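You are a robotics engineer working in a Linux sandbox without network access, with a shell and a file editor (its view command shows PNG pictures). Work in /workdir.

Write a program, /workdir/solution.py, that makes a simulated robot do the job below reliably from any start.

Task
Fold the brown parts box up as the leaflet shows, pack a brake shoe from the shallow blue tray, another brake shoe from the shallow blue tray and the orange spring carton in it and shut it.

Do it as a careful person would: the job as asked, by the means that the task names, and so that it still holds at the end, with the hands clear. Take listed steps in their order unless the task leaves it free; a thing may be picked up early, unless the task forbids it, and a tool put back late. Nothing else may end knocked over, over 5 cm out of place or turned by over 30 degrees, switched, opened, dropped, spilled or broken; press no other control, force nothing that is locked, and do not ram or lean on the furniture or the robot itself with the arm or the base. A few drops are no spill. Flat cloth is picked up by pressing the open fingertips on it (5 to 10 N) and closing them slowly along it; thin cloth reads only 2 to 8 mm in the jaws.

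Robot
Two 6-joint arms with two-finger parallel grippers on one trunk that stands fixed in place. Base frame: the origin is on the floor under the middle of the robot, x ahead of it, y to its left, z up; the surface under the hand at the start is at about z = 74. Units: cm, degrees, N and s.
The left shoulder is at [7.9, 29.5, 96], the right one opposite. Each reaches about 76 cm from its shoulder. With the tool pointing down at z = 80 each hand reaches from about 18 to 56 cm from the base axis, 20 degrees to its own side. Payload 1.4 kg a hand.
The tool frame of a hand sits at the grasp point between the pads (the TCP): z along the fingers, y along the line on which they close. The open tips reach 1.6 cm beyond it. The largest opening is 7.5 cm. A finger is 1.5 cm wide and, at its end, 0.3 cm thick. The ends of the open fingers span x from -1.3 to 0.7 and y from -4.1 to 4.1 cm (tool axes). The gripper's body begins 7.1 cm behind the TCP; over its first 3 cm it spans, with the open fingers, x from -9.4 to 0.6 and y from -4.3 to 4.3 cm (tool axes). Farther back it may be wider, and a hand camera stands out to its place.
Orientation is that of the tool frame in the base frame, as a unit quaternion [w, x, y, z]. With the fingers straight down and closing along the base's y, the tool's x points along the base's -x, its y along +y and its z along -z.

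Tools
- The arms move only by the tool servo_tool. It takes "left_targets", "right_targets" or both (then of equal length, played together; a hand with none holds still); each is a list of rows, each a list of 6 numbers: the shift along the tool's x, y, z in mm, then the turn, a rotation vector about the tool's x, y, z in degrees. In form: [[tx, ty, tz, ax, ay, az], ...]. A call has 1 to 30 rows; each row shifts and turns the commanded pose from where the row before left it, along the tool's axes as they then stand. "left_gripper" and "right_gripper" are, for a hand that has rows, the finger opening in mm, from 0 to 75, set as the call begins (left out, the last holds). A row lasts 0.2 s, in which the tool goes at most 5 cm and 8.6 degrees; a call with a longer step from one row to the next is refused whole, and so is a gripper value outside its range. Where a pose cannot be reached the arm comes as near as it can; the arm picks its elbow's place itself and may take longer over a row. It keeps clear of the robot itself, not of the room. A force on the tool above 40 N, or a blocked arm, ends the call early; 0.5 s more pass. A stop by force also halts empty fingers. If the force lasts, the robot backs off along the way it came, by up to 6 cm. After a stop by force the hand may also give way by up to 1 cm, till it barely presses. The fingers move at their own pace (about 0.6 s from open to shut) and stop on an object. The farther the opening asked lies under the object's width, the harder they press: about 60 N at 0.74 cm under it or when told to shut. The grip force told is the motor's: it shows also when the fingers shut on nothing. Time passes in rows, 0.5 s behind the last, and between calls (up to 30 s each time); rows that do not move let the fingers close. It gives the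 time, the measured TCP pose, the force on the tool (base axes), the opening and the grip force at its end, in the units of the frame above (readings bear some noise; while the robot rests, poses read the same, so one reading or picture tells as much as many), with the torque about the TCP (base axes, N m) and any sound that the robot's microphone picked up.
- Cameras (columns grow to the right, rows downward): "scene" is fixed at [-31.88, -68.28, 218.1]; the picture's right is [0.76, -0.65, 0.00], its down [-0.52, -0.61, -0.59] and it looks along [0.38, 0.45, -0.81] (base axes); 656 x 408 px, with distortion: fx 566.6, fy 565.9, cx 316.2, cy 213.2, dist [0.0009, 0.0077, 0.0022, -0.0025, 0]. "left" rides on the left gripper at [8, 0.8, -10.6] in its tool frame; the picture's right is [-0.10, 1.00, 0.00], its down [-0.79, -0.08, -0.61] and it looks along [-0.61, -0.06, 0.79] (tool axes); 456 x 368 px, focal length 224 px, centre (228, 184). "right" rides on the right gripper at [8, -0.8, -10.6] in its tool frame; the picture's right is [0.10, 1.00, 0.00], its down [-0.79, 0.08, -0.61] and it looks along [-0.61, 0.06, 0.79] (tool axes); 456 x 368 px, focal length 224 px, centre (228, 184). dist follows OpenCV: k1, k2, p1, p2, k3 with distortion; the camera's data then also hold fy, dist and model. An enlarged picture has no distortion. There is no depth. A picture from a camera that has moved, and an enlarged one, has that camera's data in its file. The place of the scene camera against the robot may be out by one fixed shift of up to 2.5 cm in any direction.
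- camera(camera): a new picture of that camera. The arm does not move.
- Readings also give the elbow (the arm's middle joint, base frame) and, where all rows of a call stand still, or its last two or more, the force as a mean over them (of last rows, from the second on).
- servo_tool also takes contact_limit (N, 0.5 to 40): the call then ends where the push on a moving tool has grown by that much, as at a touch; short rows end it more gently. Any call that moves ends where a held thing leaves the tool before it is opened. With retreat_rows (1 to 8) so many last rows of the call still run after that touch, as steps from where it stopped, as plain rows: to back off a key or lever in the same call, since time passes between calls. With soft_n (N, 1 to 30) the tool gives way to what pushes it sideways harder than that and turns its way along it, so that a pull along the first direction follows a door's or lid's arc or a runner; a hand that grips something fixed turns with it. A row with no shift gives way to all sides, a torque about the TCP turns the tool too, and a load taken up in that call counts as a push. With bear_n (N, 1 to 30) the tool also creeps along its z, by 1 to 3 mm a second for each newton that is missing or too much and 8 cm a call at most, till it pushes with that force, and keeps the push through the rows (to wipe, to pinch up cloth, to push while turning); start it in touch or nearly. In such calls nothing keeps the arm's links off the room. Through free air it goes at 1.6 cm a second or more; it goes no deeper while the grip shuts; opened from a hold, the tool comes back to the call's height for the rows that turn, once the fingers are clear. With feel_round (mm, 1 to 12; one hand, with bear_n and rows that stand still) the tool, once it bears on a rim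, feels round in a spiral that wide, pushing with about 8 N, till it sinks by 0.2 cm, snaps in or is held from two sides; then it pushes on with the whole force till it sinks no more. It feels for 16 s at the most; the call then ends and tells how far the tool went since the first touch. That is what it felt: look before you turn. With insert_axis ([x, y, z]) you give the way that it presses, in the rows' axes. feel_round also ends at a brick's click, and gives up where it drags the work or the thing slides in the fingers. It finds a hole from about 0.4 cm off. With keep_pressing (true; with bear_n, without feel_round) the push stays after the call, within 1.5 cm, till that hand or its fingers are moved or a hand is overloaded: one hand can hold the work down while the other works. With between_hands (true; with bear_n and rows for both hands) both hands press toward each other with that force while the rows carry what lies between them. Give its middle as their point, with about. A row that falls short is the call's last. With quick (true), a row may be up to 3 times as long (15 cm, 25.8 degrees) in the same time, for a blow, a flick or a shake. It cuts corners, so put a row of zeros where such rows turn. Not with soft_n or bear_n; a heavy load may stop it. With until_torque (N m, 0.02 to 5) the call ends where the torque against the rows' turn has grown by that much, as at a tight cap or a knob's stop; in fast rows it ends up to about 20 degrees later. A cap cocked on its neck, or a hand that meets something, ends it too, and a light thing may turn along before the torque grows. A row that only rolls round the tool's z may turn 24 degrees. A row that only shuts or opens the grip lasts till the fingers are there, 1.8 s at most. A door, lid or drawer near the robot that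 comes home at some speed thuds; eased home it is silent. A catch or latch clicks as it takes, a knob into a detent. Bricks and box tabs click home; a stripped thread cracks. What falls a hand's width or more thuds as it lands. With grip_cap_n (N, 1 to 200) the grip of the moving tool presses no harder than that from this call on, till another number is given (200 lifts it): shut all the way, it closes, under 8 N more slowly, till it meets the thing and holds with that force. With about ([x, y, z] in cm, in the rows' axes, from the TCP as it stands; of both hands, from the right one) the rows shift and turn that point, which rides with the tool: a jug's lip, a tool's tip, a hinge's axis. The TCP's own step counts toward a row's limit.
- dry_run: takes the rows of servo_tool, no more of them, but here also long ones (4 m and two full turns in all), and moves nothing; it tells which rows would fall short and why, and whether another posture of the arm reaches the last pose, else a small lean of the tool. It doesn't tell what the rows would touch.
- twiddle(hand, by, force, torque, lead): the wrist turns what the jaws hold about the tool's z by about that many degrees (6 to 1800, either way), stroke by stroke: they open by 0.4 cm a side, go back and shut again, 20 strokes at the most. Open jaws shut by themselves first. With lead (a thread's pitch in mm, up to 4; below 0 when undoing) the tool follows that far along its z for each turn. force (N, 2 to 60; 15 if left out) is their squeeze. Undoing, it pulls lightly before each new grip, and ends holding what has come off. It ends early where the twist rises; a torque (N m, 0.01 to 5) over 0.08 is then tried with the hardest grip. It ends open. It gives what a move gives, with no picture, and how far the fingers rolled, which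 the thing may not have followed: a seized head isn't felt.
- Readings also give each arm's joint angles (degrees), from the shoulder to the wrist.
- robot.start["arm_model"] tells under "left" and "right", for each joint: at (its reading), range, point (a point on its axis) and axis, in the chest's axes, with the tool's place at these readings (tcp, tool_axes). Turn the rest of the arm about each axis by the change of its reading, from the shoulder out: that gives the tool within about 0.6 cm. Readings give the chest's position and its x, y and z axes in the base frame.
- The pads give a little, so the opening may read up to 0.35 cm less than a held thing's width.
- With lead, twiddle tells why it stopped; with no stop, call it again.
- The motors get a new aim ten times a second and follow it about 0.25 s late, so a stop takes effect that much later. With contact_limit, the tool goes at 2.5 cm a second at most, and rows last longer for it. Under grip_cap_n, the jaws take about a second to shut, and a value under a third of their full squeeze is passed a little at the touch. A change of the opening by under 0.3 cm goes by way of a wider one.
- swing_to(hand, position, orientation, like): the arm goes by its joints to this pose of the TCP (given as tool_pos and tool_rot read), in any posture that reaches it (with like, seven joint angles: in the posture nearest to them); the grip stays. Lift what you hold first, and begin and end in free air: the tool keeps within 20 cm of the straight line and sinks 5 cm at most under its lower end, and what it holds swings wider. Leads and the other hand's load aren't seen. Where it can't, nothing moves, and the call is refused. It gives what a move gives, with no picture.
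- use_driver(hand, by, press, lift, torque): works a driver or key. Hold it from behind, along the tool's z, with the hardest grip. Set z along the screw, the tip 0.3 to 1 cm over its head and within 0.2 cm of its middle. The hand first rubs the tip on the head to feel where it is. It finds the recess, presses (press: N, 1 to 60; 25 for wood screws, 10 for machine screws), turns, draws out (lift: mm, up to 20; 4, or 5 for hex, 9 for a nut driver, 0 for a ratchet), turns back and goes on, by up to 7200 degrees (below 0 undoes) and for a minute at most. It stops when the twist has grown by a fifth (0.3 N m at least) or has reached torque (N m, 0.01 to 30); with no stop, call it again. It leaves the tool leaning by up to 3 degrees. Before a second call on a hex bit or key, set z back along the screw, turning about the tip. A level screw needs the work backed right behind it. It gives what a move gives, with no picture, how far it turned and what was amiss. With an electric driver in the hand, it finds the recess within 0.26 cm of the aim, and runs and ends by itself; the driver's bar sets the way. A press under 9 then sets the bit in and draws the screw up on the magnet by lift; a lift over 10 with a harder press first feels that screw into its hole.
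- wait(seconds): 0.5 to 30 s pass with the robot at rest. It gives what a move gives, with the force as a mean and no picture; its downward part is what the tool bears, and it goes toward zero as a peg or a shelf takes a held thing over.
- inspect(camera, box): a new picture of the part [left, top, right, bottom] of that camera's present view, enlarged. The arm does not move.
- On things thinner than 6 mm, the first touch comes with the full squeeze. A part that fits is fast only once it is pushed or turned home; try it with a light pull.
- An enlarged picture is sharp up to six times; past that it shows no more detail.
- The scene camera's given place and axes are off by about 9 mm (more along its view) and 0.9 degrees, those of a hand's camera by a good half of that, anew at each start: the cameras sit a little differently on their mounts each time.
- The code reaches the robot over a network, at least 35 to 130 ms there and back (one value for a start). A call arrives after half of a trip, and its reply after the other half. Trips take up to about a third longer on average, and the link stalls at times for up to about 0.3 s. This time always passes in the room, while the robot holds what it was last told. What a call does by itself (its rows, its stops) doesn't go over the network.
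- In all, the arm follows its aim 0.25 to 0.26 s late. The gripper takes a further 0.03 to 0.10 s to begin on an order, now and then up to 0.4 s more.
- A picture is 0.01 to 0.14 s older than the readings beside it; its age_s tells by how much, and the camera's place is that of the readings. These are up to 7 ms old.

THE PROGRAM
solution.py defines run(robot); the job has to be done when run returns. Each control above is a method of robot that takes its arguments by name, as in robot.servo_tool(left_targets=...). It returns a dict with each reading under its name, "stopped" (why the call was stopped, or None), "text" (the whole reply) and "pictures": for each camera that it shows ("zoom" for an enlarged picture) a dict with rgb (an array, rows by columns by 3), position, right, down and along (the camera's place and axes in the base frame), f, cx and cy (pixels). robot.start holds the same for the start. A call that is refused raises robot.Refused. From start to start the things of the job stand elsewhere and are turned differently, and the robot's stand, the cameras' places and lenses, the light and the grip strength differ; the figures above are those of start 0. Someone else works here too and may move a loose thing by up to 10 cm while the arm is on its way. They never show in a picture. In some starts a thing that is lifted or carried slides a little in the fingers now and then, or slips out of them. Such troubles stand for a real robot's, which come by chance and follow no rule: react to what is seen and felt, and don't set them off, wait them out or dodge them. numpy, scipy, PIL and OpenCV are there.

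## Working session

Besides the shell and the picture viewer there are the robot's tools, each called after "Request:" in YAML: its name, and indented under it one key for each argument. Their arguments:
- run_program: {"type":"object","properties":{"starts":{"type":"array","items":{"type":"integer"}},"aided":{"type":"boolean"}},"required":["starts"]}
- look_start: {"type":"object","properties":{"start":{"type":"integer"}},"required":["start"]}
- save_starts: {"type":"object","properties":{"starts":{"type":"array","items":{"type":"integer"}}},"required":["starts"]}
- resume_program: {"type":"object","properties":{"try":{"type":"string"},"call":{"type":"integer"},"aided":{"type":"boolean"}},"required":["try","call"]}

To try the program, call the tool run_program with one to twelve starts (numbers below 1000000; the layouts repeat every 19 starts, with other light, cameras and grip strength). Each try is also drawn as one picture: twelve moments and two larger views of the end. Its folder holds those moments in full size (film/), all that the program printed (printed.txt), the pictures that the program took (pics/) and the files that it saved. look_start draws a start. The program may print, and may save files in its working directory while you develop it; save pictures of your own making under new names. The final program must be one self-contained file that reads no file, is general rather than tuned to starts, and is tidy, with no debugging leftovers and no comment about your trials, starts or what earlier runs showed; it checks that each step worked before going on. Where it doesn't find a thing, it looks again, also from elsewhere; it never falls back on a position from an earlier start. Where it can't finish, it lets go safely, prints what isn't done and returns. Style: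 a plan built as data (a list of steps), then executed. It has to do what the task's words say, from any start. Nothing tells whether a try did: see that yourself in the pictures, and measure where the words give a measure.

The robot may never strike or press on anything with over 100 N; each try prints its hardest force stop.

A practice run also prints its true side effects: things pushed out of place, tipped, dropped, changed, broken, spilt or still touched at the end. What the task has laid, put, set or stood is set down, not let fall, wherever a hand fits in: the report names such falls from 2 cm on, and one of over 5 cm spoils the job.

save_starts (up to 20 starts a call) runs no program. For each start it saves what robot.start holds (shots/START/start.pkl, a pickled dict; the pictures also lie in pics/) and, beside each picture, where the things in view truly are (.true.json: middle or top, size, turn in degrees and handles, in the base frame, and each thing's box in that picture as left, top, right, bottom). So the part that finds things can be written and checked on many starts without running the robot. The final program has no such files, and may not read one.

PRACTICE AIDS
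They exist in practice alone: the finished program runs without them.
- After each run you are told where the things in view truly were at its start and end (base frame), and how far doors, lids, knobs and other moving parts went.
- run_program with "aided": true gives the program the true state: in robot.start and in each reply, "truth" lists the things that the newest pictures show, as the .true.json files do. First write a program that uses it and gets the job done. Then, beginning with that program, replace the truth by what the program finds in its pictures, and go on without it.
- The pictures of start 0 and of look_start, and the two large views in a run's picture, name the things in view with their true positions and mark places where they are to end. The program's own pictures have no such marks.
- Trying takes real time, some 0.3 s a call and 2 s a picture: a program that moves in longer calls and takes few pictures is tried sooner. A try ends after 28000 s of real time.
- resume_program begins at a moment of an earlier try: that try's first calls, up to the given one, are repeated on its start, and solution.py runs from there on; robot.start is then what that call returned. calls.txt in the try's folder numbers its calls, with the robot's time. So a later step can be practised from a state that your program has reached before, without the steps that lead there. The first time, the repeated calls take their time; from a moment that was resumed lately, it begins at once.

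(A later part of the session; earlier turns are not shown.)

View /tmp/m.png

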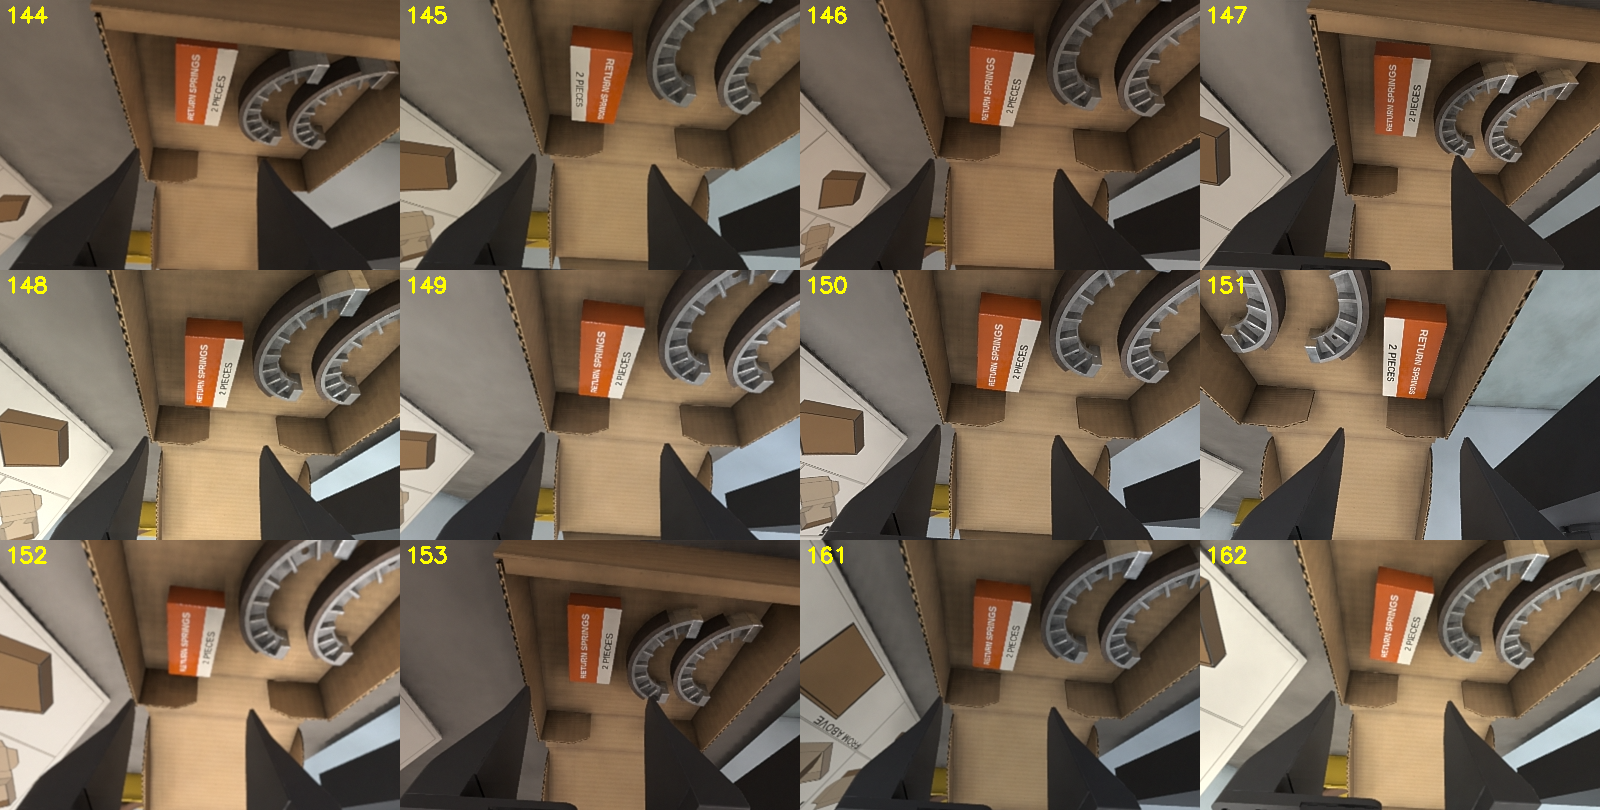

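View /tmp/m2.png

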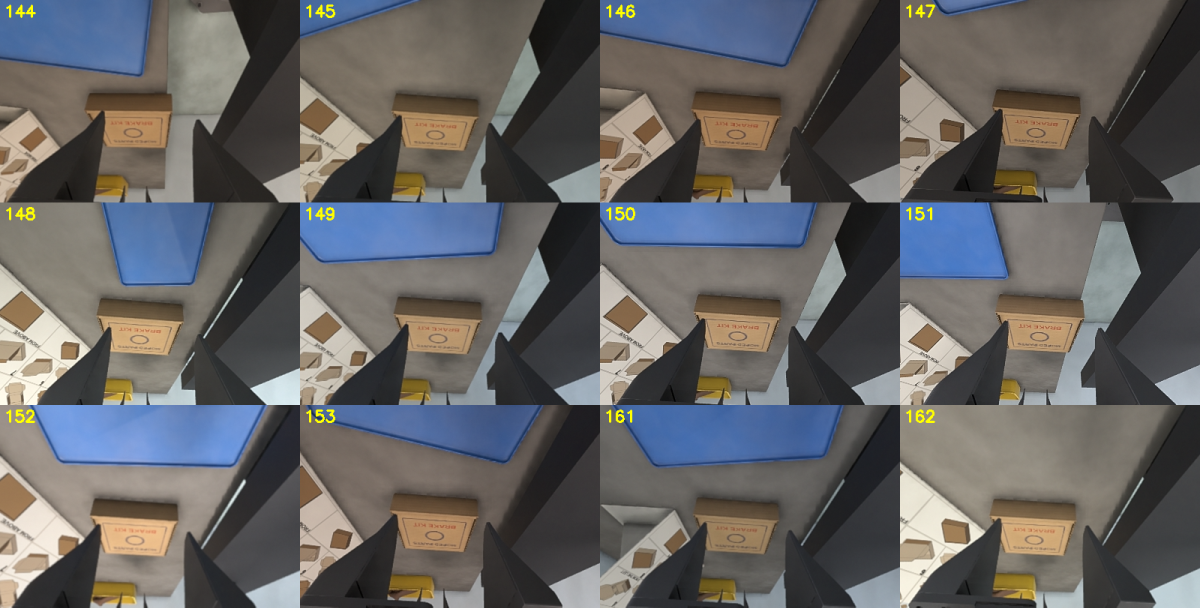

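Request:
run_program:
  starts: [154,155,156,157,158,159,160,5003,20417,77777,314159,900001]

```text
start 154: the program ran to its end; ended at 1134 s after 560 calls; force stops 0; side effects: none; picture: runs/105_start154/film.png
truly, at the start (base frame, cm): brown parts box middle [38.6, 23.3, 74.1], turned 3.0 degrees; brake shoe middle [33.9, -11.4, 75.4], turned -106.0 degrees; brown parts box inside top [38.5, 23.4, 74.3], turned 3.0 degrees; brake shoe middle [43.2, -13.3, 75.4], turned -99.0 degrees; orange spring carton middle [24.6, -9.4, 75.4], turned -106.0 degrees; brown parts box left side middle [26.4, 22.6, 74.1], turned to 0.0 degrees (shut 90.0, open 0.0); shallow blue tray middle [33.9, -11.4, 74.5], turned -102.0 degrees; brown parts box front wall middle [39.2, 11.6, 74.1], turned to -0.0 degrees (shut 90.0, open 0.0); brown parts box left front ear middle [27.1, 10.8, 74.1], turned to -0.0 degrees (shut 90.0, open 0.0); brown parts box back wall middle [37.9, 35.0, 74.1], turned to -0.0 degrees (shut 90.0, open 0.0); brown parts box left back ear middle [25.7, 34.2, 74.1], turned to 0.0 degrees (shut 90.0, open 0.0); brown parts box wall top middle [39.4, 8.7, 74.1], turned to -0.0 degrees (shut 90.0, open 0.0); brown parts box inner wall middle [39.6, 5.8, 74.1], turned to -0.0 degrees (shut 90.0, open 0.0); brown parts box right side middle [50.8, 24.0, 74.1], turned to 0.0 degrees (shut 90.0, open 0.0); brown parts box right front ear middle [51.4, 12.2, 74.1], turned to -0.0 degrees (shut 90.0, open 0.0); brown parts box right back ear middle [50.1, 35.6, 74.1], turned to 0.0 degrees (shut 90.0, open 0.0)
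truly, at the end (base frame, cm): brown parts box middle [34.7, 13.8, 74.1], turned -4.0 degrees; brown parts box inside top [34.8, 14.0, 74.3], turned -4.0 degrees; brown parts box back wall middle [35.3, 23.0, 76.7], turned to 87.7 degrees (shut 90.0, open 0.0); brown parts box lid middle [34.8, 14.5, 78.9], turned to 94.5 degrees (shut 90.0, open 0.0); shallow blue tray middle [33.9, -11.4, 74.5], turned -102.0 degrees; brown parts box left lid wing middle [25.6, 14.8, 76.9], turned to 89.5 degrees (shut 90.0, open 0.0); brown parts box right side middle [44.4, 13.2, 76.7], turned to 89.6 degrees (shut 90.0, open 0.0); brown parts box left side middle [25.1, 14.4, 76.7], turned to 89.6 degrees (shut 90.0, open 0.0); brown parts box wall top middle [34.2, 5.0, 79.3], turned to 84.8 degrees (shut 90.0, open 0.0); brown parts box front wall middle [34.1, 4.6, 76.7], turned to 89.5 degrees (shut 90.0, open 0.0); brown parts box inner wall middle [34.2, 5.4, 76.8], turned to 94.4 degrees (shut 90.0, open 0.0); brown parts box left front ear middle [27.4, 5.4, 76.7], turned to 89.6 degrees (shut 90.0, open 0.0); brown parts box right front ear middle [40.9, 4.5, 76.7], turned to 89.6 degrees (shut 90.0, open 0.0); box leaflet middle [67.6, 16.0, 87.3], turned -99.0 degrees; green t-shirt middle [30.5, -48.3, 79.3], its own corners (two of the hem, then the upper outer ends) [[37.1, -47.4, 74.6], [35.9, -44.8, 74.5], [39.2, -48.5, 74.5], [32.7, -37.7, 79.8]], the middle of its top edge [27.3, -44.6, 84.7], 11% lying open; large white tub middle [43.5, -49.0, 78.2], turned -90.0 degrees
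truly, parts that move: brown parts box left side turns from 90 (shut) to 0 (open) degrees: 0 at the start, 0 to 150.4 on the way, 89.6 at the end; brown parts box front wall turns from 90 (shut) to 0 (open) degrees: -0 at the start, -3.8 to 90.6 on the way, 89.5 at the end; brown parts box left front ear turns from 90 (shut) to 0 (open) degrees: -0 at the start, -43.3 to 133.5 on the way, 89.6 at the end; brown parts box back wall turns from 90 (shut) to 0 (open) degrees: -0 at the start, -0.5 to 90.5 on the way, 87.7 at the end; brown parts box left back ear turns from 90 (shut) to 0 (open) degrees: 0 at the start, -43.2 to 147 on the way, 89.7 at the end; brown parts box wall top turns from 90 (shut) to 0 (open) degrees: -0 at the start, -0.8 to 85.9 on the way, 84.8 at the end; brown parts box inner wall turns from 90 (shut) to 0 (open) degrees: -0 at the start, -0 to 124.7 on the way, 94.4 at the end; brown parts box right side turns from 90 (shut) to 0 (open) degrees: 0 at the start, 0 to 153.3 on the way, 89.6 at the end
The box is folded, packed and shut.

start 155: the program ran to its end; ended at 1179 s after 601 calls; force stops 0; side effects: none; picture: runs/105_start155/film.png
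truly, at the start (base frame, cm): brown parts box middle [34.9, 12.5, 74.1], turned -13.0 degrees; brake shoe middle [39.2, -22.7, 75.4], turned -96.0 degrees; brown parts box inside top [35.0, 12.6, 74.3], turned -13.0 degrees; brake shoe middle [48.7, -23.0, 75.4], turned -89.0 degrees; orange spring carton middle [29.7, -22.3, 75.4], turned -96.0 degrees; brown parts box front wall middle [32.2, 1.1, 74.1], turned to -0.0 degrees (shut 90.0, open 0.0); brown parts box wall top middle [31.6, -1.7, 74.1], turned to -0.0 degrees (shut 90.0, open 0.0); brown parts box left front ear middle [20.3, 3.9, 74.1], turned to -0.0 degrees (shut 90.0, open 0.0); brown parts box inner wall middle [30.9, -4.5, 74.1], turned to -0.0 degrees (shut 90.0, open 0.0); green t-shirt middle [35.5, -58.3, 79.3], its own corners (two of the hem, then the upper outer ends) [[42.1, -57.4, 74.6], [40.9, -54.8, 74.5], [44.2, -58.5, 74.5], [37.7, -47.7, 79.8]], the middle of its top edge [32.3, -54.6, 84.7], 11% lying open; brown parts box left side middle [23.0, 15.3, 74.1], turned to 0.0 degrees (shut 90.0, open 0.0); brown parts box right front ear middle [44.1, -1.8, 74.1], turned to -0.0 degrees (shut 90.0, open 0.0); brown parts box right side middle [46.8, 9.7, 74.1], turned to 0.0 degrees (shut 90.0, open 0.0); brown parts box back wall middle [37.6, 23.9, 74.1], turned to -0.0 degrees (shut 90.0, open 0.0); brown parts box left back ear middle [25.8, 26.7, 74.1], turned to 0.0 degrees (shut 90.0, open 0.0); shallow blue tray middle [39.2, -22.7, 74.5], turned -92.0 degrees
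truly, at the end (base frame, cm): brown parts box middle [35.1, 13.9, 74.1], turned -4.0 degrees; brown parts box inside top [35.1, 14.1, 74.3], turned -4.0 degrees; brown parts box back wall middle [35.7, 23.2, 76.7], turned to 87.7 degrees (shut 90.0, open 0.0); brown parts box lid middle [35.1, 14.6, 78.9], turned to 94.5 degrees (shut 90.0, open 0.0); brown parts box left lid wing middle [25.9, 15.0, 76.9], turned to 89.4 degrees (shut 90.0, open 0.0); shallow blue tray middle [39.2, -22.7, 74.5], turned -92.0 degrees; brown parts box left side middle [25.4, 14.5, 76.7], turned to 89.6 degrees (shut 90.0, open 0.0); brown parts box right side middle [44.7, 13.3, 76.7], turned to 89.6 degrees (shut 90.0, open 0.0); brown parts box wall top middle [34.5, 5.1, 79.3], turned to 85.5 degrees (shut 90.0, open 0.0); brown parts box front wall middle [34.5, 4.8, 76.7], turned to 89.5 degrees (shut 90.0, open 0.0); brown parts box inner wall middle [34.5, 5.5, 76.8], turned to 93.7 degrees (shut 90.0, open 0.0); brown parts box left front ear middle [27.8, 5.5, 76.7], turned to 89.6 degrees (shut 90.0, open 0.0); brown parts box right front ear middle [41.2, 4.7, 76.7], turned to 89.6 degrees (shut 90.0, open 0.0); box leaflet middle [68.7, 18.8, 87.3], turned -81.0 degrees
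truly, parts that move: brown parts box front wall turns from 90 (shut) to 0 (open) degrees: -0 at the start, -0.6 to 90.6 on the way, 89.5 at the end; brown parts box wall top turns from 90 (shut) to 0 (open) degrees: -0 at the start, -0.6 to 86.1 on the way, 85.5 at the end; brown parts box left front ear turns from 90 (shut) to 0 (open) degrees: -0 at the start, -37 to 132.1 on the way, 89.6 at the end; brown parts box inner wall turns from 90 (shut) to 0 (open) degrees: -0 at the start, -0 to 124.7 on the way, 93.7 at the end; brown parts box left side turns from 90 (shut) to 0 (open) degrees: 0 at the start, 0 to 150.3 on the way, 89.6 at the end; brown parts box right front ear turns from 90 (shut) to 0 (open) degrees: -0 at the start, -46.5 to 147.6 on the way, 89.6 at the end; brown parts box right side turns from 90 (shut) to 0 (open) degrees: 0 at the start, 0 to 152.7 on the way, 89.6 at the end; brown parts box back wall turns from 90 (shut) to 0 (open) degrees: -0 at the start, -1.7 to 90.5 on the way, 87.7 at the end
The box is folded, packed and shut.

start 156: the program ran to its end; ended at 2117 s after 1098 calls; force stops 0; side effects: none; picture: runs/105_start156/film.png
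truly, at the start (base frame, cm): brown parts box middle [35.9, 16.4, 74.1], turned -12.0 degrees; brake shoe middle [27.2, -23.4, 75.4], turned 88.0 degrees; brown parts box inside top [36.0, 16.6, 74.3], turned -12.0 degrees; brake shoe middle [36.7, -24.3, 75.4], turned 81.0 degrees; orange spring carton middle [46.1, -25.1, 75.4], turned 81.0 degrees; shallow blue tray middle [36.6, -24.3, 74.5], turned 85.0 degrees; brown parts box front wall middle [33.6, 4.9, 74.1], turned to -0.0 degrees (shut 90.0, open 0.0); brown parts box left side middle [24.0, 18.9, 74.1], turned to 0.0 degrees (shut 90.0, open 0.0); brown parts box wall top middle [33.0, 2.1, 74.1], turned to -0.0 degrees (shut 90.0, open 0.0); brown parts box left front ear middle [21.6, 7.4, 74.1], turned to -0.0 degrees (shut 90.0, open 0.0); brown parts box inner wall middle [32.4, -0.7, 74.1], turned to -0.0 degrees (shut 90.0, open 0.0); brown parts box back wall middle [38.3, 27.9, 74.1], turned to -0.0 degrees (shut 90.0, open 0.0); brown parts box right side middle [47.9, 13.9, 74.1], turned to 0.0 degrees (shut 90.0, open 0.0); brown parts box right front ear middle [45.5, 2.4, 74.1], turned to -0.0 degrees (shut 90.0, open 0.0); brown parts box left back ear middle [26.4, 30.3, 74.1], turned to 0.0 degrees (shut 90.0, open 0.0); brown parts box right back ear middle [50.2, 25.4, 74.1], turned to 0.0 degrees (shut 90.0, open 0.0)
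truly, at the end (base frame, cm): brown parts box middle [34.8, 13.4, 74.1], turned -4.0 degrees; brown parts box inside top [34.8, 13.6, 74.3], turned -4.0 degrees; brown parts box back wall middle [35.5, 22.7, 76.7], turned to 87.7 degrees (shut 90.0, open 0.0); brown parts box lid middle [34.9, 14.1, 78.9], turned to 94.5 degrees (shut 90.0, open 0.0); brown parts box left lid wing middle [25.7, 14.6, 76.9], turned to 89.5 degrees (shut 90.0, open 0.0); shallow blue tray middle [36.6, -24.3, 74.5], turned 85.0 degrees; brown parts box right side middle [44.4, 12.7, 76.7], turned to 89.6 degrees (shut 90.0, open 0.0); brown parts box left side middle [25.2, 14.2, 76.7], turned to 89.6 degrees (shut 90.0, open 0.0); brown parts box wall top middle [34.1, 4.6, 79.3], turned to 83.2 degrees (shut 90.0, open 0.0); brown parts box front wall middle [34.1, 4.3, 76.7], turned to 89.5 degrees (shut 90.0, open 0.0); brown parts box inner wall middle [34.2, 5.0, 76.8], turned to 96.0 degrees (shut 90.0, open 0.0); brown parts box left front ear middle [27.4, 5.1, 76.7], turned to 89.6 degrees (shut 90.0, open 0.0); brown parts box right front ear middle [40.9, 4.1, 76.7], turned to 89.6 degrees (shut 90.0, open 0.0); box leaflet middle [64.6, 7.6, 87.3], turned -92.0 degrees; green t-shirt middle [30.5, -53.3, 79.3], its own corners (two of the hem, then the upper outer ends) [[37.1, -52.4, 74.6], [35.9, -49.8, 74.5], [39.2, -53.5, 74.5], [32.7, -42.7, 79.8]], the middle of its top edge [27.3, -49.6, 84.7], 11% lying open
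truly, parts that move: brown parts box front wall turns from 90 (shut) to 0 (open) degrees: -0 at the start, -0.6 to 90.6 on the way, 89.5 at the end; brown parts box left side turns from 90 (shut) to 0 (open) degrees: 0 at the start, 0 to 150.3 on the way, 89.6 at the end; brown parts box wall top turns from 90 (shut) to 0 (open) degrees: -0 at the start, -0.6 to 84.9 on the way, 83.2 at the end; brown parts box left front ear turns from 90 (shut) to 0 (open) degrees: -0 at the start, -37.1 to 134.2 on the way, 89.6 at the end; brown parts box inner wall turns from 90 (shut) to 0 (open) degrees: -0 at the start, -0.1 to 124.5 on the way, 96 at the end; brown parts box back wall turns from 90 (shut) to 0 (open) degrees: -0 at the start, -1.9 to 90.5 on the way, 87.7 at the end; brown parts box right side turns from 90 (shut) to 0 (open) degrees: 0 at the start, 0 to 153.1 on the way, 89.6 at the end; brown parts box right front ear turns from 90 (shut) to 0 (open) degrees: -0 at the start, -48.1 to 147.4 on the way, 89.6 at the end
The box is folded, packed and shut.

start 157: the program ran to its end; ended at 1203 s after 619 calls; force stops 0; side effects: none; picture: runs/105_start157/film.png
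truly, at the start (base frame, cm): brown parts box middle [27.2, 23.4, 74.1], turned -19.0 degrees; brake shoe middle [32.3, -13.5, 75.4], turned 70.0 degrees; brown parts box inside top [27.3, 23.6, 74.3], turned -19.0 degrees; brake shoe middle [41.0, -17.2, 75.4], turned 63.0 degrees; orange spring carton middle [49.8, -20.9, 75.4], turned 63.0 degrees; green t-shirt middle [30.6, -48.3, 79.3], its own corners (two of the hem, then the upper outer ends) [[37.1, -47.4, 74.6], [35.9, -44.8, 74.5], [39.2, -48.5, 74.5], [32.7, -37.6, 79.8]], the middle of its top edge [27.3, -44.6, 84.7], 11% lying open; brown parts box right side middle [38.8, 19.5, 74.1], turned to 0.0 degrees (shut 90.0, open 0.0); brown parts box back wall middle [31.0, 34.6, 74.1], turned to -0.0 degrees (shut 90.0, open 0.0); brown parts box right back ear middle [42.5, 30.6, 74.1], turned to 0.0 degrees (shut 90.0, open 0.0); brown parts box front wall middle [23.5, 12.3, 74.1], turned to -0.0 degrees (shut 90.0, open 0.0); brown parts box right front ear middle [35.0, 8.4, 74.1], turned to -0.0 degrees (shut 90.0, open 0.0); brown parts box wall top middle [22.5, 9.6, 74.1], turned to -0.0 degrees (shut 90.0, open 0.0); large white tub middle [43.5, -49.0, 78.2], turned -90.0 degrees; brown parts box left side middle [15.6, 27.3, 74.1], turned to 0.0 degrees (shut 90.0, open 0.0); brown parts box inner wall middle [21.6, 6.9, 74.1], turned to 0.0 degrees (shut 90.0, open 0.0); brown parts box left back ear middle [19.4, 38.4, 74.1], turned to 0.0 degrees (shut 90.0, open 0.0)
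truly, at the end (base frame, cm): brown parts box middle [34.3, 14.3, 74.1], turned -3.0 degrees; brown parts box inside top [34.3, 14.5, 74.3], turned -3.0 degrees; brown parts box back wall middle [34.7, 23.6, 76.7], turned to 87.6 degrees (shut 90.0, open 0.0); brown parts box lid middle [34.3, 15.0, 78.9], turned to 94.5 degrees (shut 90.0, open 0.0); shallow blue tray middle [41.0, -17.2, 74.5], turned 67.0 degrees; brown parts box left lid wing middle [25.1, 15.2, 76.9], turned to 89.4 degrees (shut 90.0, open 0.0); brown parts box right side middle [43.9, 13.9, 76.7], turned to 89.6 degrees (shut 90.0, open 0.0); brown parts box left side middle [24.6, 14.8, 76.7], turned to 89.6 degrees (shut 90.0, open 0.0); brown parts box wall top middle [33.9, 5.5, 79.3], turned to 84.8 degrees (shut 90.0, open 0.0); brown parts box front wall middle [33.9, 5.2, 76.7], turned to 89.5 degrees (shut 90.0, open 0.0); brown parts box inner wall middle [33.9, 5.9, 76.8], turned to 94.3 degrees (shut 90.0, open 0.0); brown parts box left front ear middle [27.1, 5.8, 76.7], turned to 89.6 degrees (shut 90.0, open 0.0); brown parts box right front ear middle [40.6, 5.2, 76.7], turned to 89.6 degrees (shut 90.0, open 0.0); box leaflet middle [67.2, 21.2, 87.3], turned -95.0 degrees; green t-shirt middle [30.6, -48.3, 79.3], its own corners (two of the hem, then the upper outer ends) [[37.1, -47.4, 74.6], [35.9, -44.8, 74.5], [39.2, -48.5, 74.5], [32.7, -37.6, 79.8]], the middle of its top edge [27.3, -44.6, 84.7], 11% lying open; large white tub middle [43.5, -49.0, 78.2], turned -90.0 degrees
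truly, parts that move: brown parts box right side turns from 90 (shut) to 0 (open) degrees: 0 at the start, 0 to 153.1 on the way, 89.6 at the end; brown parts box back wall turns from 90 (shut) to 0 (open) degrees: -0 at the start, -1.3 to 90.5 on the way, 87.6 at the end; brown parts box right back ear turns from 90 (shut) to 0 (open) degrees: 0 at the start, -48.6 to 148.5 on the way, 89.5 at the end; brown parts box front wall turns from 90 (shut) to 0 (open) degrees: -0 at the start, -1.4 to 90.6 on the way, 89.5 at the end; brown parts box right front ear turns from 90 (shut) to 0 (open) degrees: -0 at the start, -48.2 to 147.3 on the way, 89.6 at the end; brown parts box wall top turns from 90 (shut) to 0 (open) degrees: -0 at the start, -0.6 to 85.6 on the way, 84.8 at the end; brown parts box left side turns from 90 (shut) to 0 (open) degrees: 0 at the start, 0 to 150.2 on the way, 89.6 at the end; brown parts box inner wall turns from 90 (shut) to 0 (open) degrees: 0 at the start, -0.1 to 123.2 on the way, 94.3 at the end
The box is folded, packed and shut.

start 158: the program ran to its end; ended at 1136 s after 560 calls; force stops 0; side effects: none; picture: runs/105_start158/film.png
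truly, at the start (base frame, cm): brown parts box middle [35.8, 14.8, 74.1], turned 21.0 degrees; brake shoe middle [31.6, -23.0, 75.4], turned -96.0 degrees; brown parts box inside top [35.7, 15.0, 74.3], turned 21.0 degrees; brake shoe middle [41.1, -23.3, 75.4], turned -89.0 degrees; orange spring carton middle [22.2, -22.6, 75.4], turned -96.0 degrees; brown parts box left front ear middle [28.6, -0.5, 74.1], turned to -0.0 degrees (shut 90.0, open 0.0); brown parts box left side middle [24.4, 10.5, 74.1], turned to 0.0 degrees (shut 90.0, open 0.0); shallow blue tray middle [31.7, -23.0, 74.5], turned -92.0 degrees; brown parts box front wall middle [40.0, 3.9, 74.1], turned to -0.0 degrees (shut 90.0, open 0.0); brown parts box wall top middle [41.0, 1.2, 74.1], turned to -0.0 degrees (shut 90.0, open 0.0); brown parts box inner wall middle [42.0, -1.5, 74.1], turned to -0.0 degrees (shut 90.0, open 0.0); brown parts box left back ear middle [20.2, 21.4, 74.1], turned to 0.0 degrees (shut 90.0, open 0.0); brown parts box back wall middle [31.6, 25.8, 74.1], turned to -0.0 degrees (shut 90.0, open 0.0); brown parts box right front ear middle [51.4, 8.2, 74.1], turned to -0.0 degrees (shut 90.0, open 0.0); brown parts box right side middle [47.2, 19.2, 74.1], turned to 0.0 degrees (shut 90.0, open 0.0); brown parts box left lid wing middle [17.0, 32.6, 74.1], turned to 0.0 degrees (shut 90.0, open 0.0)
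truly, at the end (base frame, cm): brown parts box middle [35.1, 15.3, 74.1], turned -3.0 degrees; brown parts box inside top [35.1, 15.5, 74.3], turned -3.0 degrees; brown parts box back wall middle [35.5, 24.5, 76.7], turned to 87.6 degrees (shut 90.0, open 0.0); brown parts box lid middle [35.1, 16.0, 78.9], turned to 94.5 degrees (shut 90.0, open 0.0); shallow blue tray middle [31.6, -23.0, 74.5], turned -92.0 degrees; brown parts box left lid wing middle [25.9, 16.2, 76.9], turned to 89.3 degrees (shut 90.0, open 0.0); brown parts box right side middle [44.8, 14.8, 76.7], turned to 89.6 degrees (shut 90.0, open 0.0); brown parts box left side middle [25.4, 15.7, 76.7], turned to 89.6 degrees (shut 90.0, open 0.0); brown parts box wall top middle [34.7, 6.4, 79.3], turned to 84.1 degrees (shut 90.0, open 0.0); brown parts box front wall middle [34.7, 6.1, 76.7], turned to 89.5 degrees (shut 90.0, open 0.0); brown parts box inner wall middle [34.7, 6.8, 76.8], turned to 95.9 degrees (shut 90.0, open 0.0); brown parts box left front ear middle [28.0, 6.8, 76.7], turned to 89.6 degrees (shut 90.0, open 0.0); brown parts box right front ear middle [41.4, 6.1, 76.7], turned to 89.6 degrees (shut 90.0, open 0.0); box leaflet middle [68.7, 7.1, 87.3], turned -83.0 degrees
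truly, parts that move: brown parts box left front ear turns from 90 (shut) to 0 (open) degrees: -0 at the start, -35.2 to 135 on the way, 89.6 at the end; brown parts box left side turns from 90 (shut) to 0 (open) degrees: 0 at the start, 0 to 149.8 on the way, 89.6 at the end; brown parts box front wall turns from 90 (shut) to 0 (open) degrees: -0 at the start, -2.6 to 90.6 on the way, 89.5 at the end; brown parts box wall top turns from 90 (shut) to 0 (open) degrees: -0 at the start, -0.6 to 85.3 on the way, 84.1 at the end; brown parts box inner wall turns from 90 (shut) to 0 (open) degrees: -0 at the start, -0 to 125.4 on the way, 95.9 at the end; brown parts box left back ear turns from 90 (shut) to 0 (open) degrees: 0 at the start, -35.6 to 147.1 on the way, 89.7 at the end; brown parts box back wall turns from 90 (shut) to 0 (open) degrees: -0 at the start, -1.2 to 90.5 on the way, 87.6 at the end; brown parts box right front ear turns from 90 (shut) to 0 (open) degrees: -0 at the start, -46.7 to 147.3 on the way, 89.6 at the end
The box is folded, packed and shut.

start 159: the program ran to its end; ended at 1149 s after 563 calls; force stops 0; side effects: none; picture: runs/105_start159/film.png
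truly, at the start (base frame, cm): brown parts box middle [30.8, 20.2, 74.1], turned 7.0 degrees; brake shoe middle [37.7, -17.6, 75.4], turned -86.0 degrees; brown parts box inside top [30.8, 20.4, 74.3], turned 7.0 degrees; brake shoe middle [47.1, -16.2, 75.4], turned -79.0 degrees; orange spring carton middle [28.4, -18.9, 75.4], turned -86.0 degrees; shallow blue tray middle [37.8, -17.6, 74.5], turned -82.0 degrees; brown parts box front wall middle [32.4, 8.6, 74.1], turned to -0.0 degrees (shut 90.0, open 0.0); brown parts box inner wall middle [33.1, 2.9, 74.1], turned to -0.0 degrees (shut 90.0, open 0.0); brown parts box left side middle [18.7, 18.6, 74.1], turned to 0.0 degrees (shut 90.0, open 0.0); brown parts box wall top middle [32.8, 5.7, 74.1], turned to -0.0 degrees (shut 90.0, open 0.0); brown parts box left front ear middle [20.3, 7.0, 74.1], turned to -0.0 degrees (shut 90.0, open 0.0); brown parts box right side middle [43.0, 21.8, 74.1], turned to 0.0 degrees (shut 90.0, open 0.0); brown parts box back wall middle [29.3, 31.9, 74.1], turned to -0.0 degrees (shut 90.0, open 0.0); brown parts box right front ear middle [44.5, 10.2, 74.1], turned to -0.0 degrees (shut 90.0, open 0.0); brown parts box left back ear middle [17.2, 30.2, 74.1], turned to 0.0 degrees (shut 90.0, open 0.0); brown parts box right back ear middle [41.4, 33.4, 74.1], turned to 0.0 degrees (shut 90.0, open 0.0)
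truly, at the end (base frame, cm): brown parts box middle [34.0, 14.6, 74.1], turned -3.0 degrees; brown parts box inside top [34.0, 14.7, 74.3], turned -3.0 degrees; brown parts box back wall middle [34.6, 23.8, 76.7], turned to 87.6 degrees (shut 90.0, open 0.0); brown parts box lid middle [34.1, 15.3, 78.9], turned to 94.5 degrees (shut 90.0, open 0.0); shallow blue tray middle [37.8, -17.6, 74.5], turned -82.0 degrees; brown parts box left lid wing middle [24.9, 15.5, 76.9], turned to 89.4 degrees (shut 90.0, open 0.0); brown parts box left side middle [24.4, 15.1, 76.7], turned to 89.6 degrees (shut 90.0, open 0.0); brown parts box right side middle [43.7, 14.0, 76.7], turned to 89.6 degrees (shut 90.0, open 0.0); brown parts box wall top middle [33.5, 5.7, 79.3], turned to 87.2 degrees (shut 90.0, open 0.0); brown parts box front wall middle [33.5, 5.4, 76.7], turned to 89.5 degrees (shut 90.0, open 0.0); brown parts box inner wall middle [33.6, 6.1, 76.8], turned to 92.3 degrees (shut 90.0, open 0.0); brown parts box left front ear middle [26.8, 6.1, 76.7], turned to 89.6 degrees (shut 90.0, open 0.0); brown parts box right front ear middle [40.3, 5.4, 76.7], turned to 89.6 degrees (shut 90.0, open 0.0); box leaflet middle [62.7, 23.5, 87.3], turned -85.0 degrees; green t-shirt middle [30.5, -53.3, 79.3], its own corners (two of the hem, then the upper outer ends) [[37.1, -52.4, 74.6], [35.9, -49.8, 74.5], [39.2, -53.5, 74.5], [32.7, -42.7, 79.8]], the middle of its top edge [27.3, -49.6, 84.7], 11% lying open
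truly, parts that move: brown parts box front wall turns from 90 (shut) to 0 (open) degrees: -0 at the start, -1.4 to 90.6 on the way, 89.5 at the end; brown parts box inner wall turns from 90 (shut) to 0 (open) degrees: -0 at the start, -0 to 125.1 on the way, 92.3 at the end; brown parts box left side turns from 90 (shut) to 0 (open) degrees: 0 at the start, 0 to 149.4 on the way, 89.6 at the end; brown parts box wall top turns from 90 (shut) to 0 (open) degrees: -0 at the start, -0.6 to 89.5 on the way, 87.2 at the end; brown parts box left front ear turns from 90 (shut) to 0 (open) degrees: -0 at the start, -33.3 to 130.6 on the way, 89.6 at the end; brown parts box right side turns from 90 (shut) to 0 (open) degrees: 0 at the start, 0 to 153.3 on the way, 89.6 at the end; brown parts box back wall turns from 90 (shut) to 0 (open) degrees: -0 at the start, -0.5 to 90.5 on the way, 87.6 at the end; brown parts box right front ear turns from 90 (shut) to 0 (open) degrees: -0 at the start, -48.8 to 147.6 on the way, 89.6 at the end
The box is folded, packed and shut.

start 160: the program ran to its end; ended at 1224 s after 598 calls; force stops 0; side effects: none; picture: runs/105_start160/film.png
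truly, at the start (base frame, cm): brown parts box middle [37.4, 15.0, 74.1], turned 16.0 degrees; brake shoe middle [49.1, -21.3, 75.4], turned -85.0 degrees; brown parts box inside top [37.4, 15.2, 74.3], turned 16.0 degrees; brake shoe middle [58.5, -19.8, 75.4], turned -78.0 degrees; orange spring carton middle [39.7, -22.7, 75.4], turned -85.0 degrees; shallow blue tray middle [49.1, -21.3, 74.5], turned -81.0 degrees; brown parts box left side middle [25.7, 11.6, 74.1], turned to 0.0 degrees (shut 90.0, open 0.0); brown parts box inner wall middle [42.3, -1.7, 74.1], turned to -0.0 degrees (shut 90.0, open 0.0); brown parts box left front ear middle [29.0, 0.3, 74.1], turned to -0.0 degrees (shut 90.0, open 0.0); brown parts box wall top middle [41.5, 1.0, 74.1], turned to -0.0 degrees (shut 90.0, open 0.0); brown parts box left back ear middle [22.4, 22.8, 74.1], turned to 0.0 degrees (shut 90.0, open 0.0); brown parts box front wall middle [40.7, 3.8, 74.1], turned to -0.0 degrees (shut 90.0, open 0.0); brown parts box back wall middle [34.1, 26.3, 74.1], turned to -0.0 degrees (shut 90.0, open 0.0); brown parts box right front ear middle [52.4, 7.2, 74.1], turned to -0.0 degrees (shut 90.0, open 0.0); brown parts box right side middle [49.1, 18.5, 74.1], turned to 0.0 degrees (shut 90.0, open 0.0); brown parts box left lid wing middle [20.1, 34.2, 74.1], turned to 0.0 degrees (shut 90.0, open 0.0)
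truly, at the end (base frame, cm): brown parts box middle [35.0, 13.3, 74.1], turned -4.0 degrees; brown parts box inside top [35.0, 13.5, 74.3], turned -4.0 degrees; brown parts box back wall middle [35.6, 22.6, 76.7], turned to 87.6 degrees (shut 90.0, open 0.0); brown parts box lid middle [35.0, 14.0, 78.9], turned to 94.5 degrees (shut 90.0, open 0.0); brown parts box left lid wing middle [25.8, 14.4, 76.9], turned to 89.4 degrees (shut 90.0, open 0.0); brown parts box wall top middle [34.4, 4.5, 79.3], turned to 84.6 degrees (shut 90.0, open 0.0); brown parts box left side middle [25.3, 14.0, 76.7], turned to 89.6 degrees (shut 90.0, open 0.0); brown parts box right side middle [44.6, 12.7, 76.7], turned to 89.6 degrees (shut 90.0, open 0.0); brown parts box front wall middle [34.3, 4.2, 76.7], turned to 89.5 degrees (shut 90.0, open 0.0); brown parts box inner wall middle [34.4, 4.9, 76.8], turned to 94.5 degrees (shut 90.0, open 0.0); brown parts box left front ear middle [27.6, 5.0, 76.7], turned to 89.6 degrees (shut 90.0, open 0.0); brown parts box lid flap middle [34.4, 5.3, 76.5], turned to 85.2 degrees (shut 90.0, open 0.0); brown parts box right front ear middle [41.1, 4.1, 76.7], turned to 89.6 degrees (shut 90.0, open 0.0); shallow blue tray middle [49.1, -21.3, 74.5], turned -81.0 degrees; box leaflet middle [68.2, 18.1, 87.3], turned -79.0 degrees
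truly, parts that move: brown parts box left side turns from 90 (shut) to 0 (open) degrees: 0 at the start, 0 to 149.6 on the way, 89.6 at the end; brown parts box inner wall turns from 90 (shut) to 0 (open) degrees: -0 at the start, -0.1 to 124.4 on the way, 94.5 at the end; brown parts box left front ear turns from 90 (shut) to 0 (open) degrees: -0 at the start, -34 to 133.3 on the way, 89.6 at the end; brown parts box wall top turns from 90 (shut) to 0 (open) degrees: -0 at the start, -0.7 to 85.3 on the way, 84.6 at the end; brown parts box left back ear turns from 90 (shut) to 0 (open) degrees: 0 at the start, -34.5 to 147.2 on the way, 89.7 at the end; brown parts box front wall turns from 90 (shut) to 0 (open) degrees: -0 at the start, -0.9 to 90.6 on the way, 89.5 at the end; brown parts box back wall turns from 90 (shut) to 0 (open) degrees: -0 at the start, -1.8 to 90.5 on the way, 87.6 at the end; brown parts box right front ear turns from 90 (shut) to 0 (open) degrees: -0 at the start, -46.7 to 147.4 on the way, 89.6 at the end
The box is folded, packed and shut.

start 5003: the program ran to its end; ended at 1302 s after 651 calls; force stops 0; side effects: none; picture: runs/105_start5003/film.png
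truly, at the start (base frame, cm): brown parts box middle [35.8, 14.8, 74.1], turned 21.0 degrees; brake shoe middle [31.6, -23.0, 75.4], turned -96.0 degrees; brown parts box inside top [35.7, 15.0, 74.3], turned 21.0 degrees; brake shoe middle [41.1, -23.3, 75.4], turned -89.0 degrees; shallow blue tray middle [31.7, -23.0, 74.5], turned -92.0 degrees; brown parts box left side middle [24.4, 10.5, 74.1], turned to 0.0 degrees (shut 90.0, open 0.0); brown parts box front wall middle [40.0, 3.9, 74.1], turned to -0.0 degrees (shut 90.0, open 0.0); brown parts box left front ear middle [28.6, -0.5, 74.1], turned to -0.0 degrees (shut 90.0, open 0.0); brown parts box wall top middle [41.0, 1.2, 74.1], turned to -0.0 degrees (shut 90.0, open 0.0); brown parts box inner wall middle [42.0, -1.5, 74.1], turned to -0.0 degrees (shut 90.0, open 0.0); brown parts box back wall middle [31.6, 25.8, 74.1], turned to -0.0 degrees (shut 90.0, open 0.0); brown parts box left back ear middle [20.2, 21.4, 74.1], turned to 0.0 degrees (shut 90.0, open 0.0); brown parts box right side middle [47.2, 19.2, 74.1], turned to 0.0 degrees (shut 90.0, open 0.0); brown parts box right front ear middle [51.4, 8.2, 74.1], turned to -0.0 degrees (shut 90.0, open 0.0); brown parts box right back ear middle [43.0, 30.1, 74.1], turned to 0.0 degrees (shut 90.0, open 0.0); brown parts box lid middle [27.6, 36.2, 74.1], turned to 0.0 degrees (shut 90.0, open 0.0)
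truly, at the end (base frame, cm): brown parts box middle [34.3, 14.5, 74.1], turned -3.0 degrees; brown parts box inside top [34.3, 14.6, 74.3], turned -3.0 degrees; brown parts box back wall middle [34.8, 23.7, 76.7], turned to 87.7 degrees (shut 90.0, open 0.0); brown parts box lid middle [34.4, 15.2, 78.9], turned to 94.5 degrees (shut 90.0, open 0.0); shallow blue tray middle [31.7, -23.0, 74.5], turned -92.0 degrees; brown parts box left lid wing middle [25.1, 15.4, 76.9], turned to 89.4 degrees (shut 90.0, open 0.0); brown parts box wall top middle [33.9, 5.6, 79.3], turned to 85.6 degrees (shut 90.0, open 0.0); brown parts box left side middle [24.7, 14.9, 76.7], turned to 89.6 degrees (shut 90.0, open 0.0); brown parts box right side middle [44.0, 14.0, 76.7], turned to 89.6 degrees (shut 90.0, open 0.0); brown parts box front wall middle [33.9, 5.3, 76.7], turned to 89.5 degrees (shut 90.0, open 0.0); brown parts box inner wall middle [33.9, 6.0, 76.8], turned to 93.6 degrees (shut 90.0, open 0.0); brown parts box left front ear middle [27.2, 6.0, 76.7], turned to 89.6 degrees (shut 90.0, open 0.0); brown parts box right front ear middle [40.6, 5.3, 76.7], turned to 89.6 degrees (shut 90.0, open 0.0); box leaflet middle [68.7, 7.1, 87.3], turned -83.0 degrees
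truly, parts that move: brown parts box left side turns from 90 (shut) to 0 (open) degrees: 0 at the start, 0 to 150.4 on the way, 89.6 at the end; brown parts box front wall turns from 90 (shut) to 0 (open) degrees: -0 at the start, -1.8 to 90.6 on the way, 89.5 at the end; brown parts box left front ear turns from 90 (shut) to 0 (open) degrees: -0 at the start, -37.5 to 135.2 on the way, 89.6 at the end; brown parts box wall top turns from 90 (shut) to 0 (open) degrees: -0 at the start, -0.5 to 86.9 on the way, 85.6 at the end; brown parts box inner wall turns from 90 (shut) to 0 (open) degrees: -0 at the start, -0 to 129.5 on the way, 93.6 at the end; brown parts box back wall turns from 90 (shut) to 0 (open) degrees: -0 at the start, -1.4 to 90.5 on the way, 87.7 at the end; brown parts box left back ear turns from 90 (shut) to 0 (open) degrees: 0 at the start, -38 to 147.7 on the way, 89.6 at the end; brown parts box right side turns from 90 (shut) to 0 (open) degrees: 0 at the start, 0 to 152.9 on the way, 89.6 at the end
The box is folded, packed and shut.

start 20417: the program ran to its end; ended at 1103 s after 538 calls; force stops 0; side effects: none; picture: runs/105_start20417/film.png
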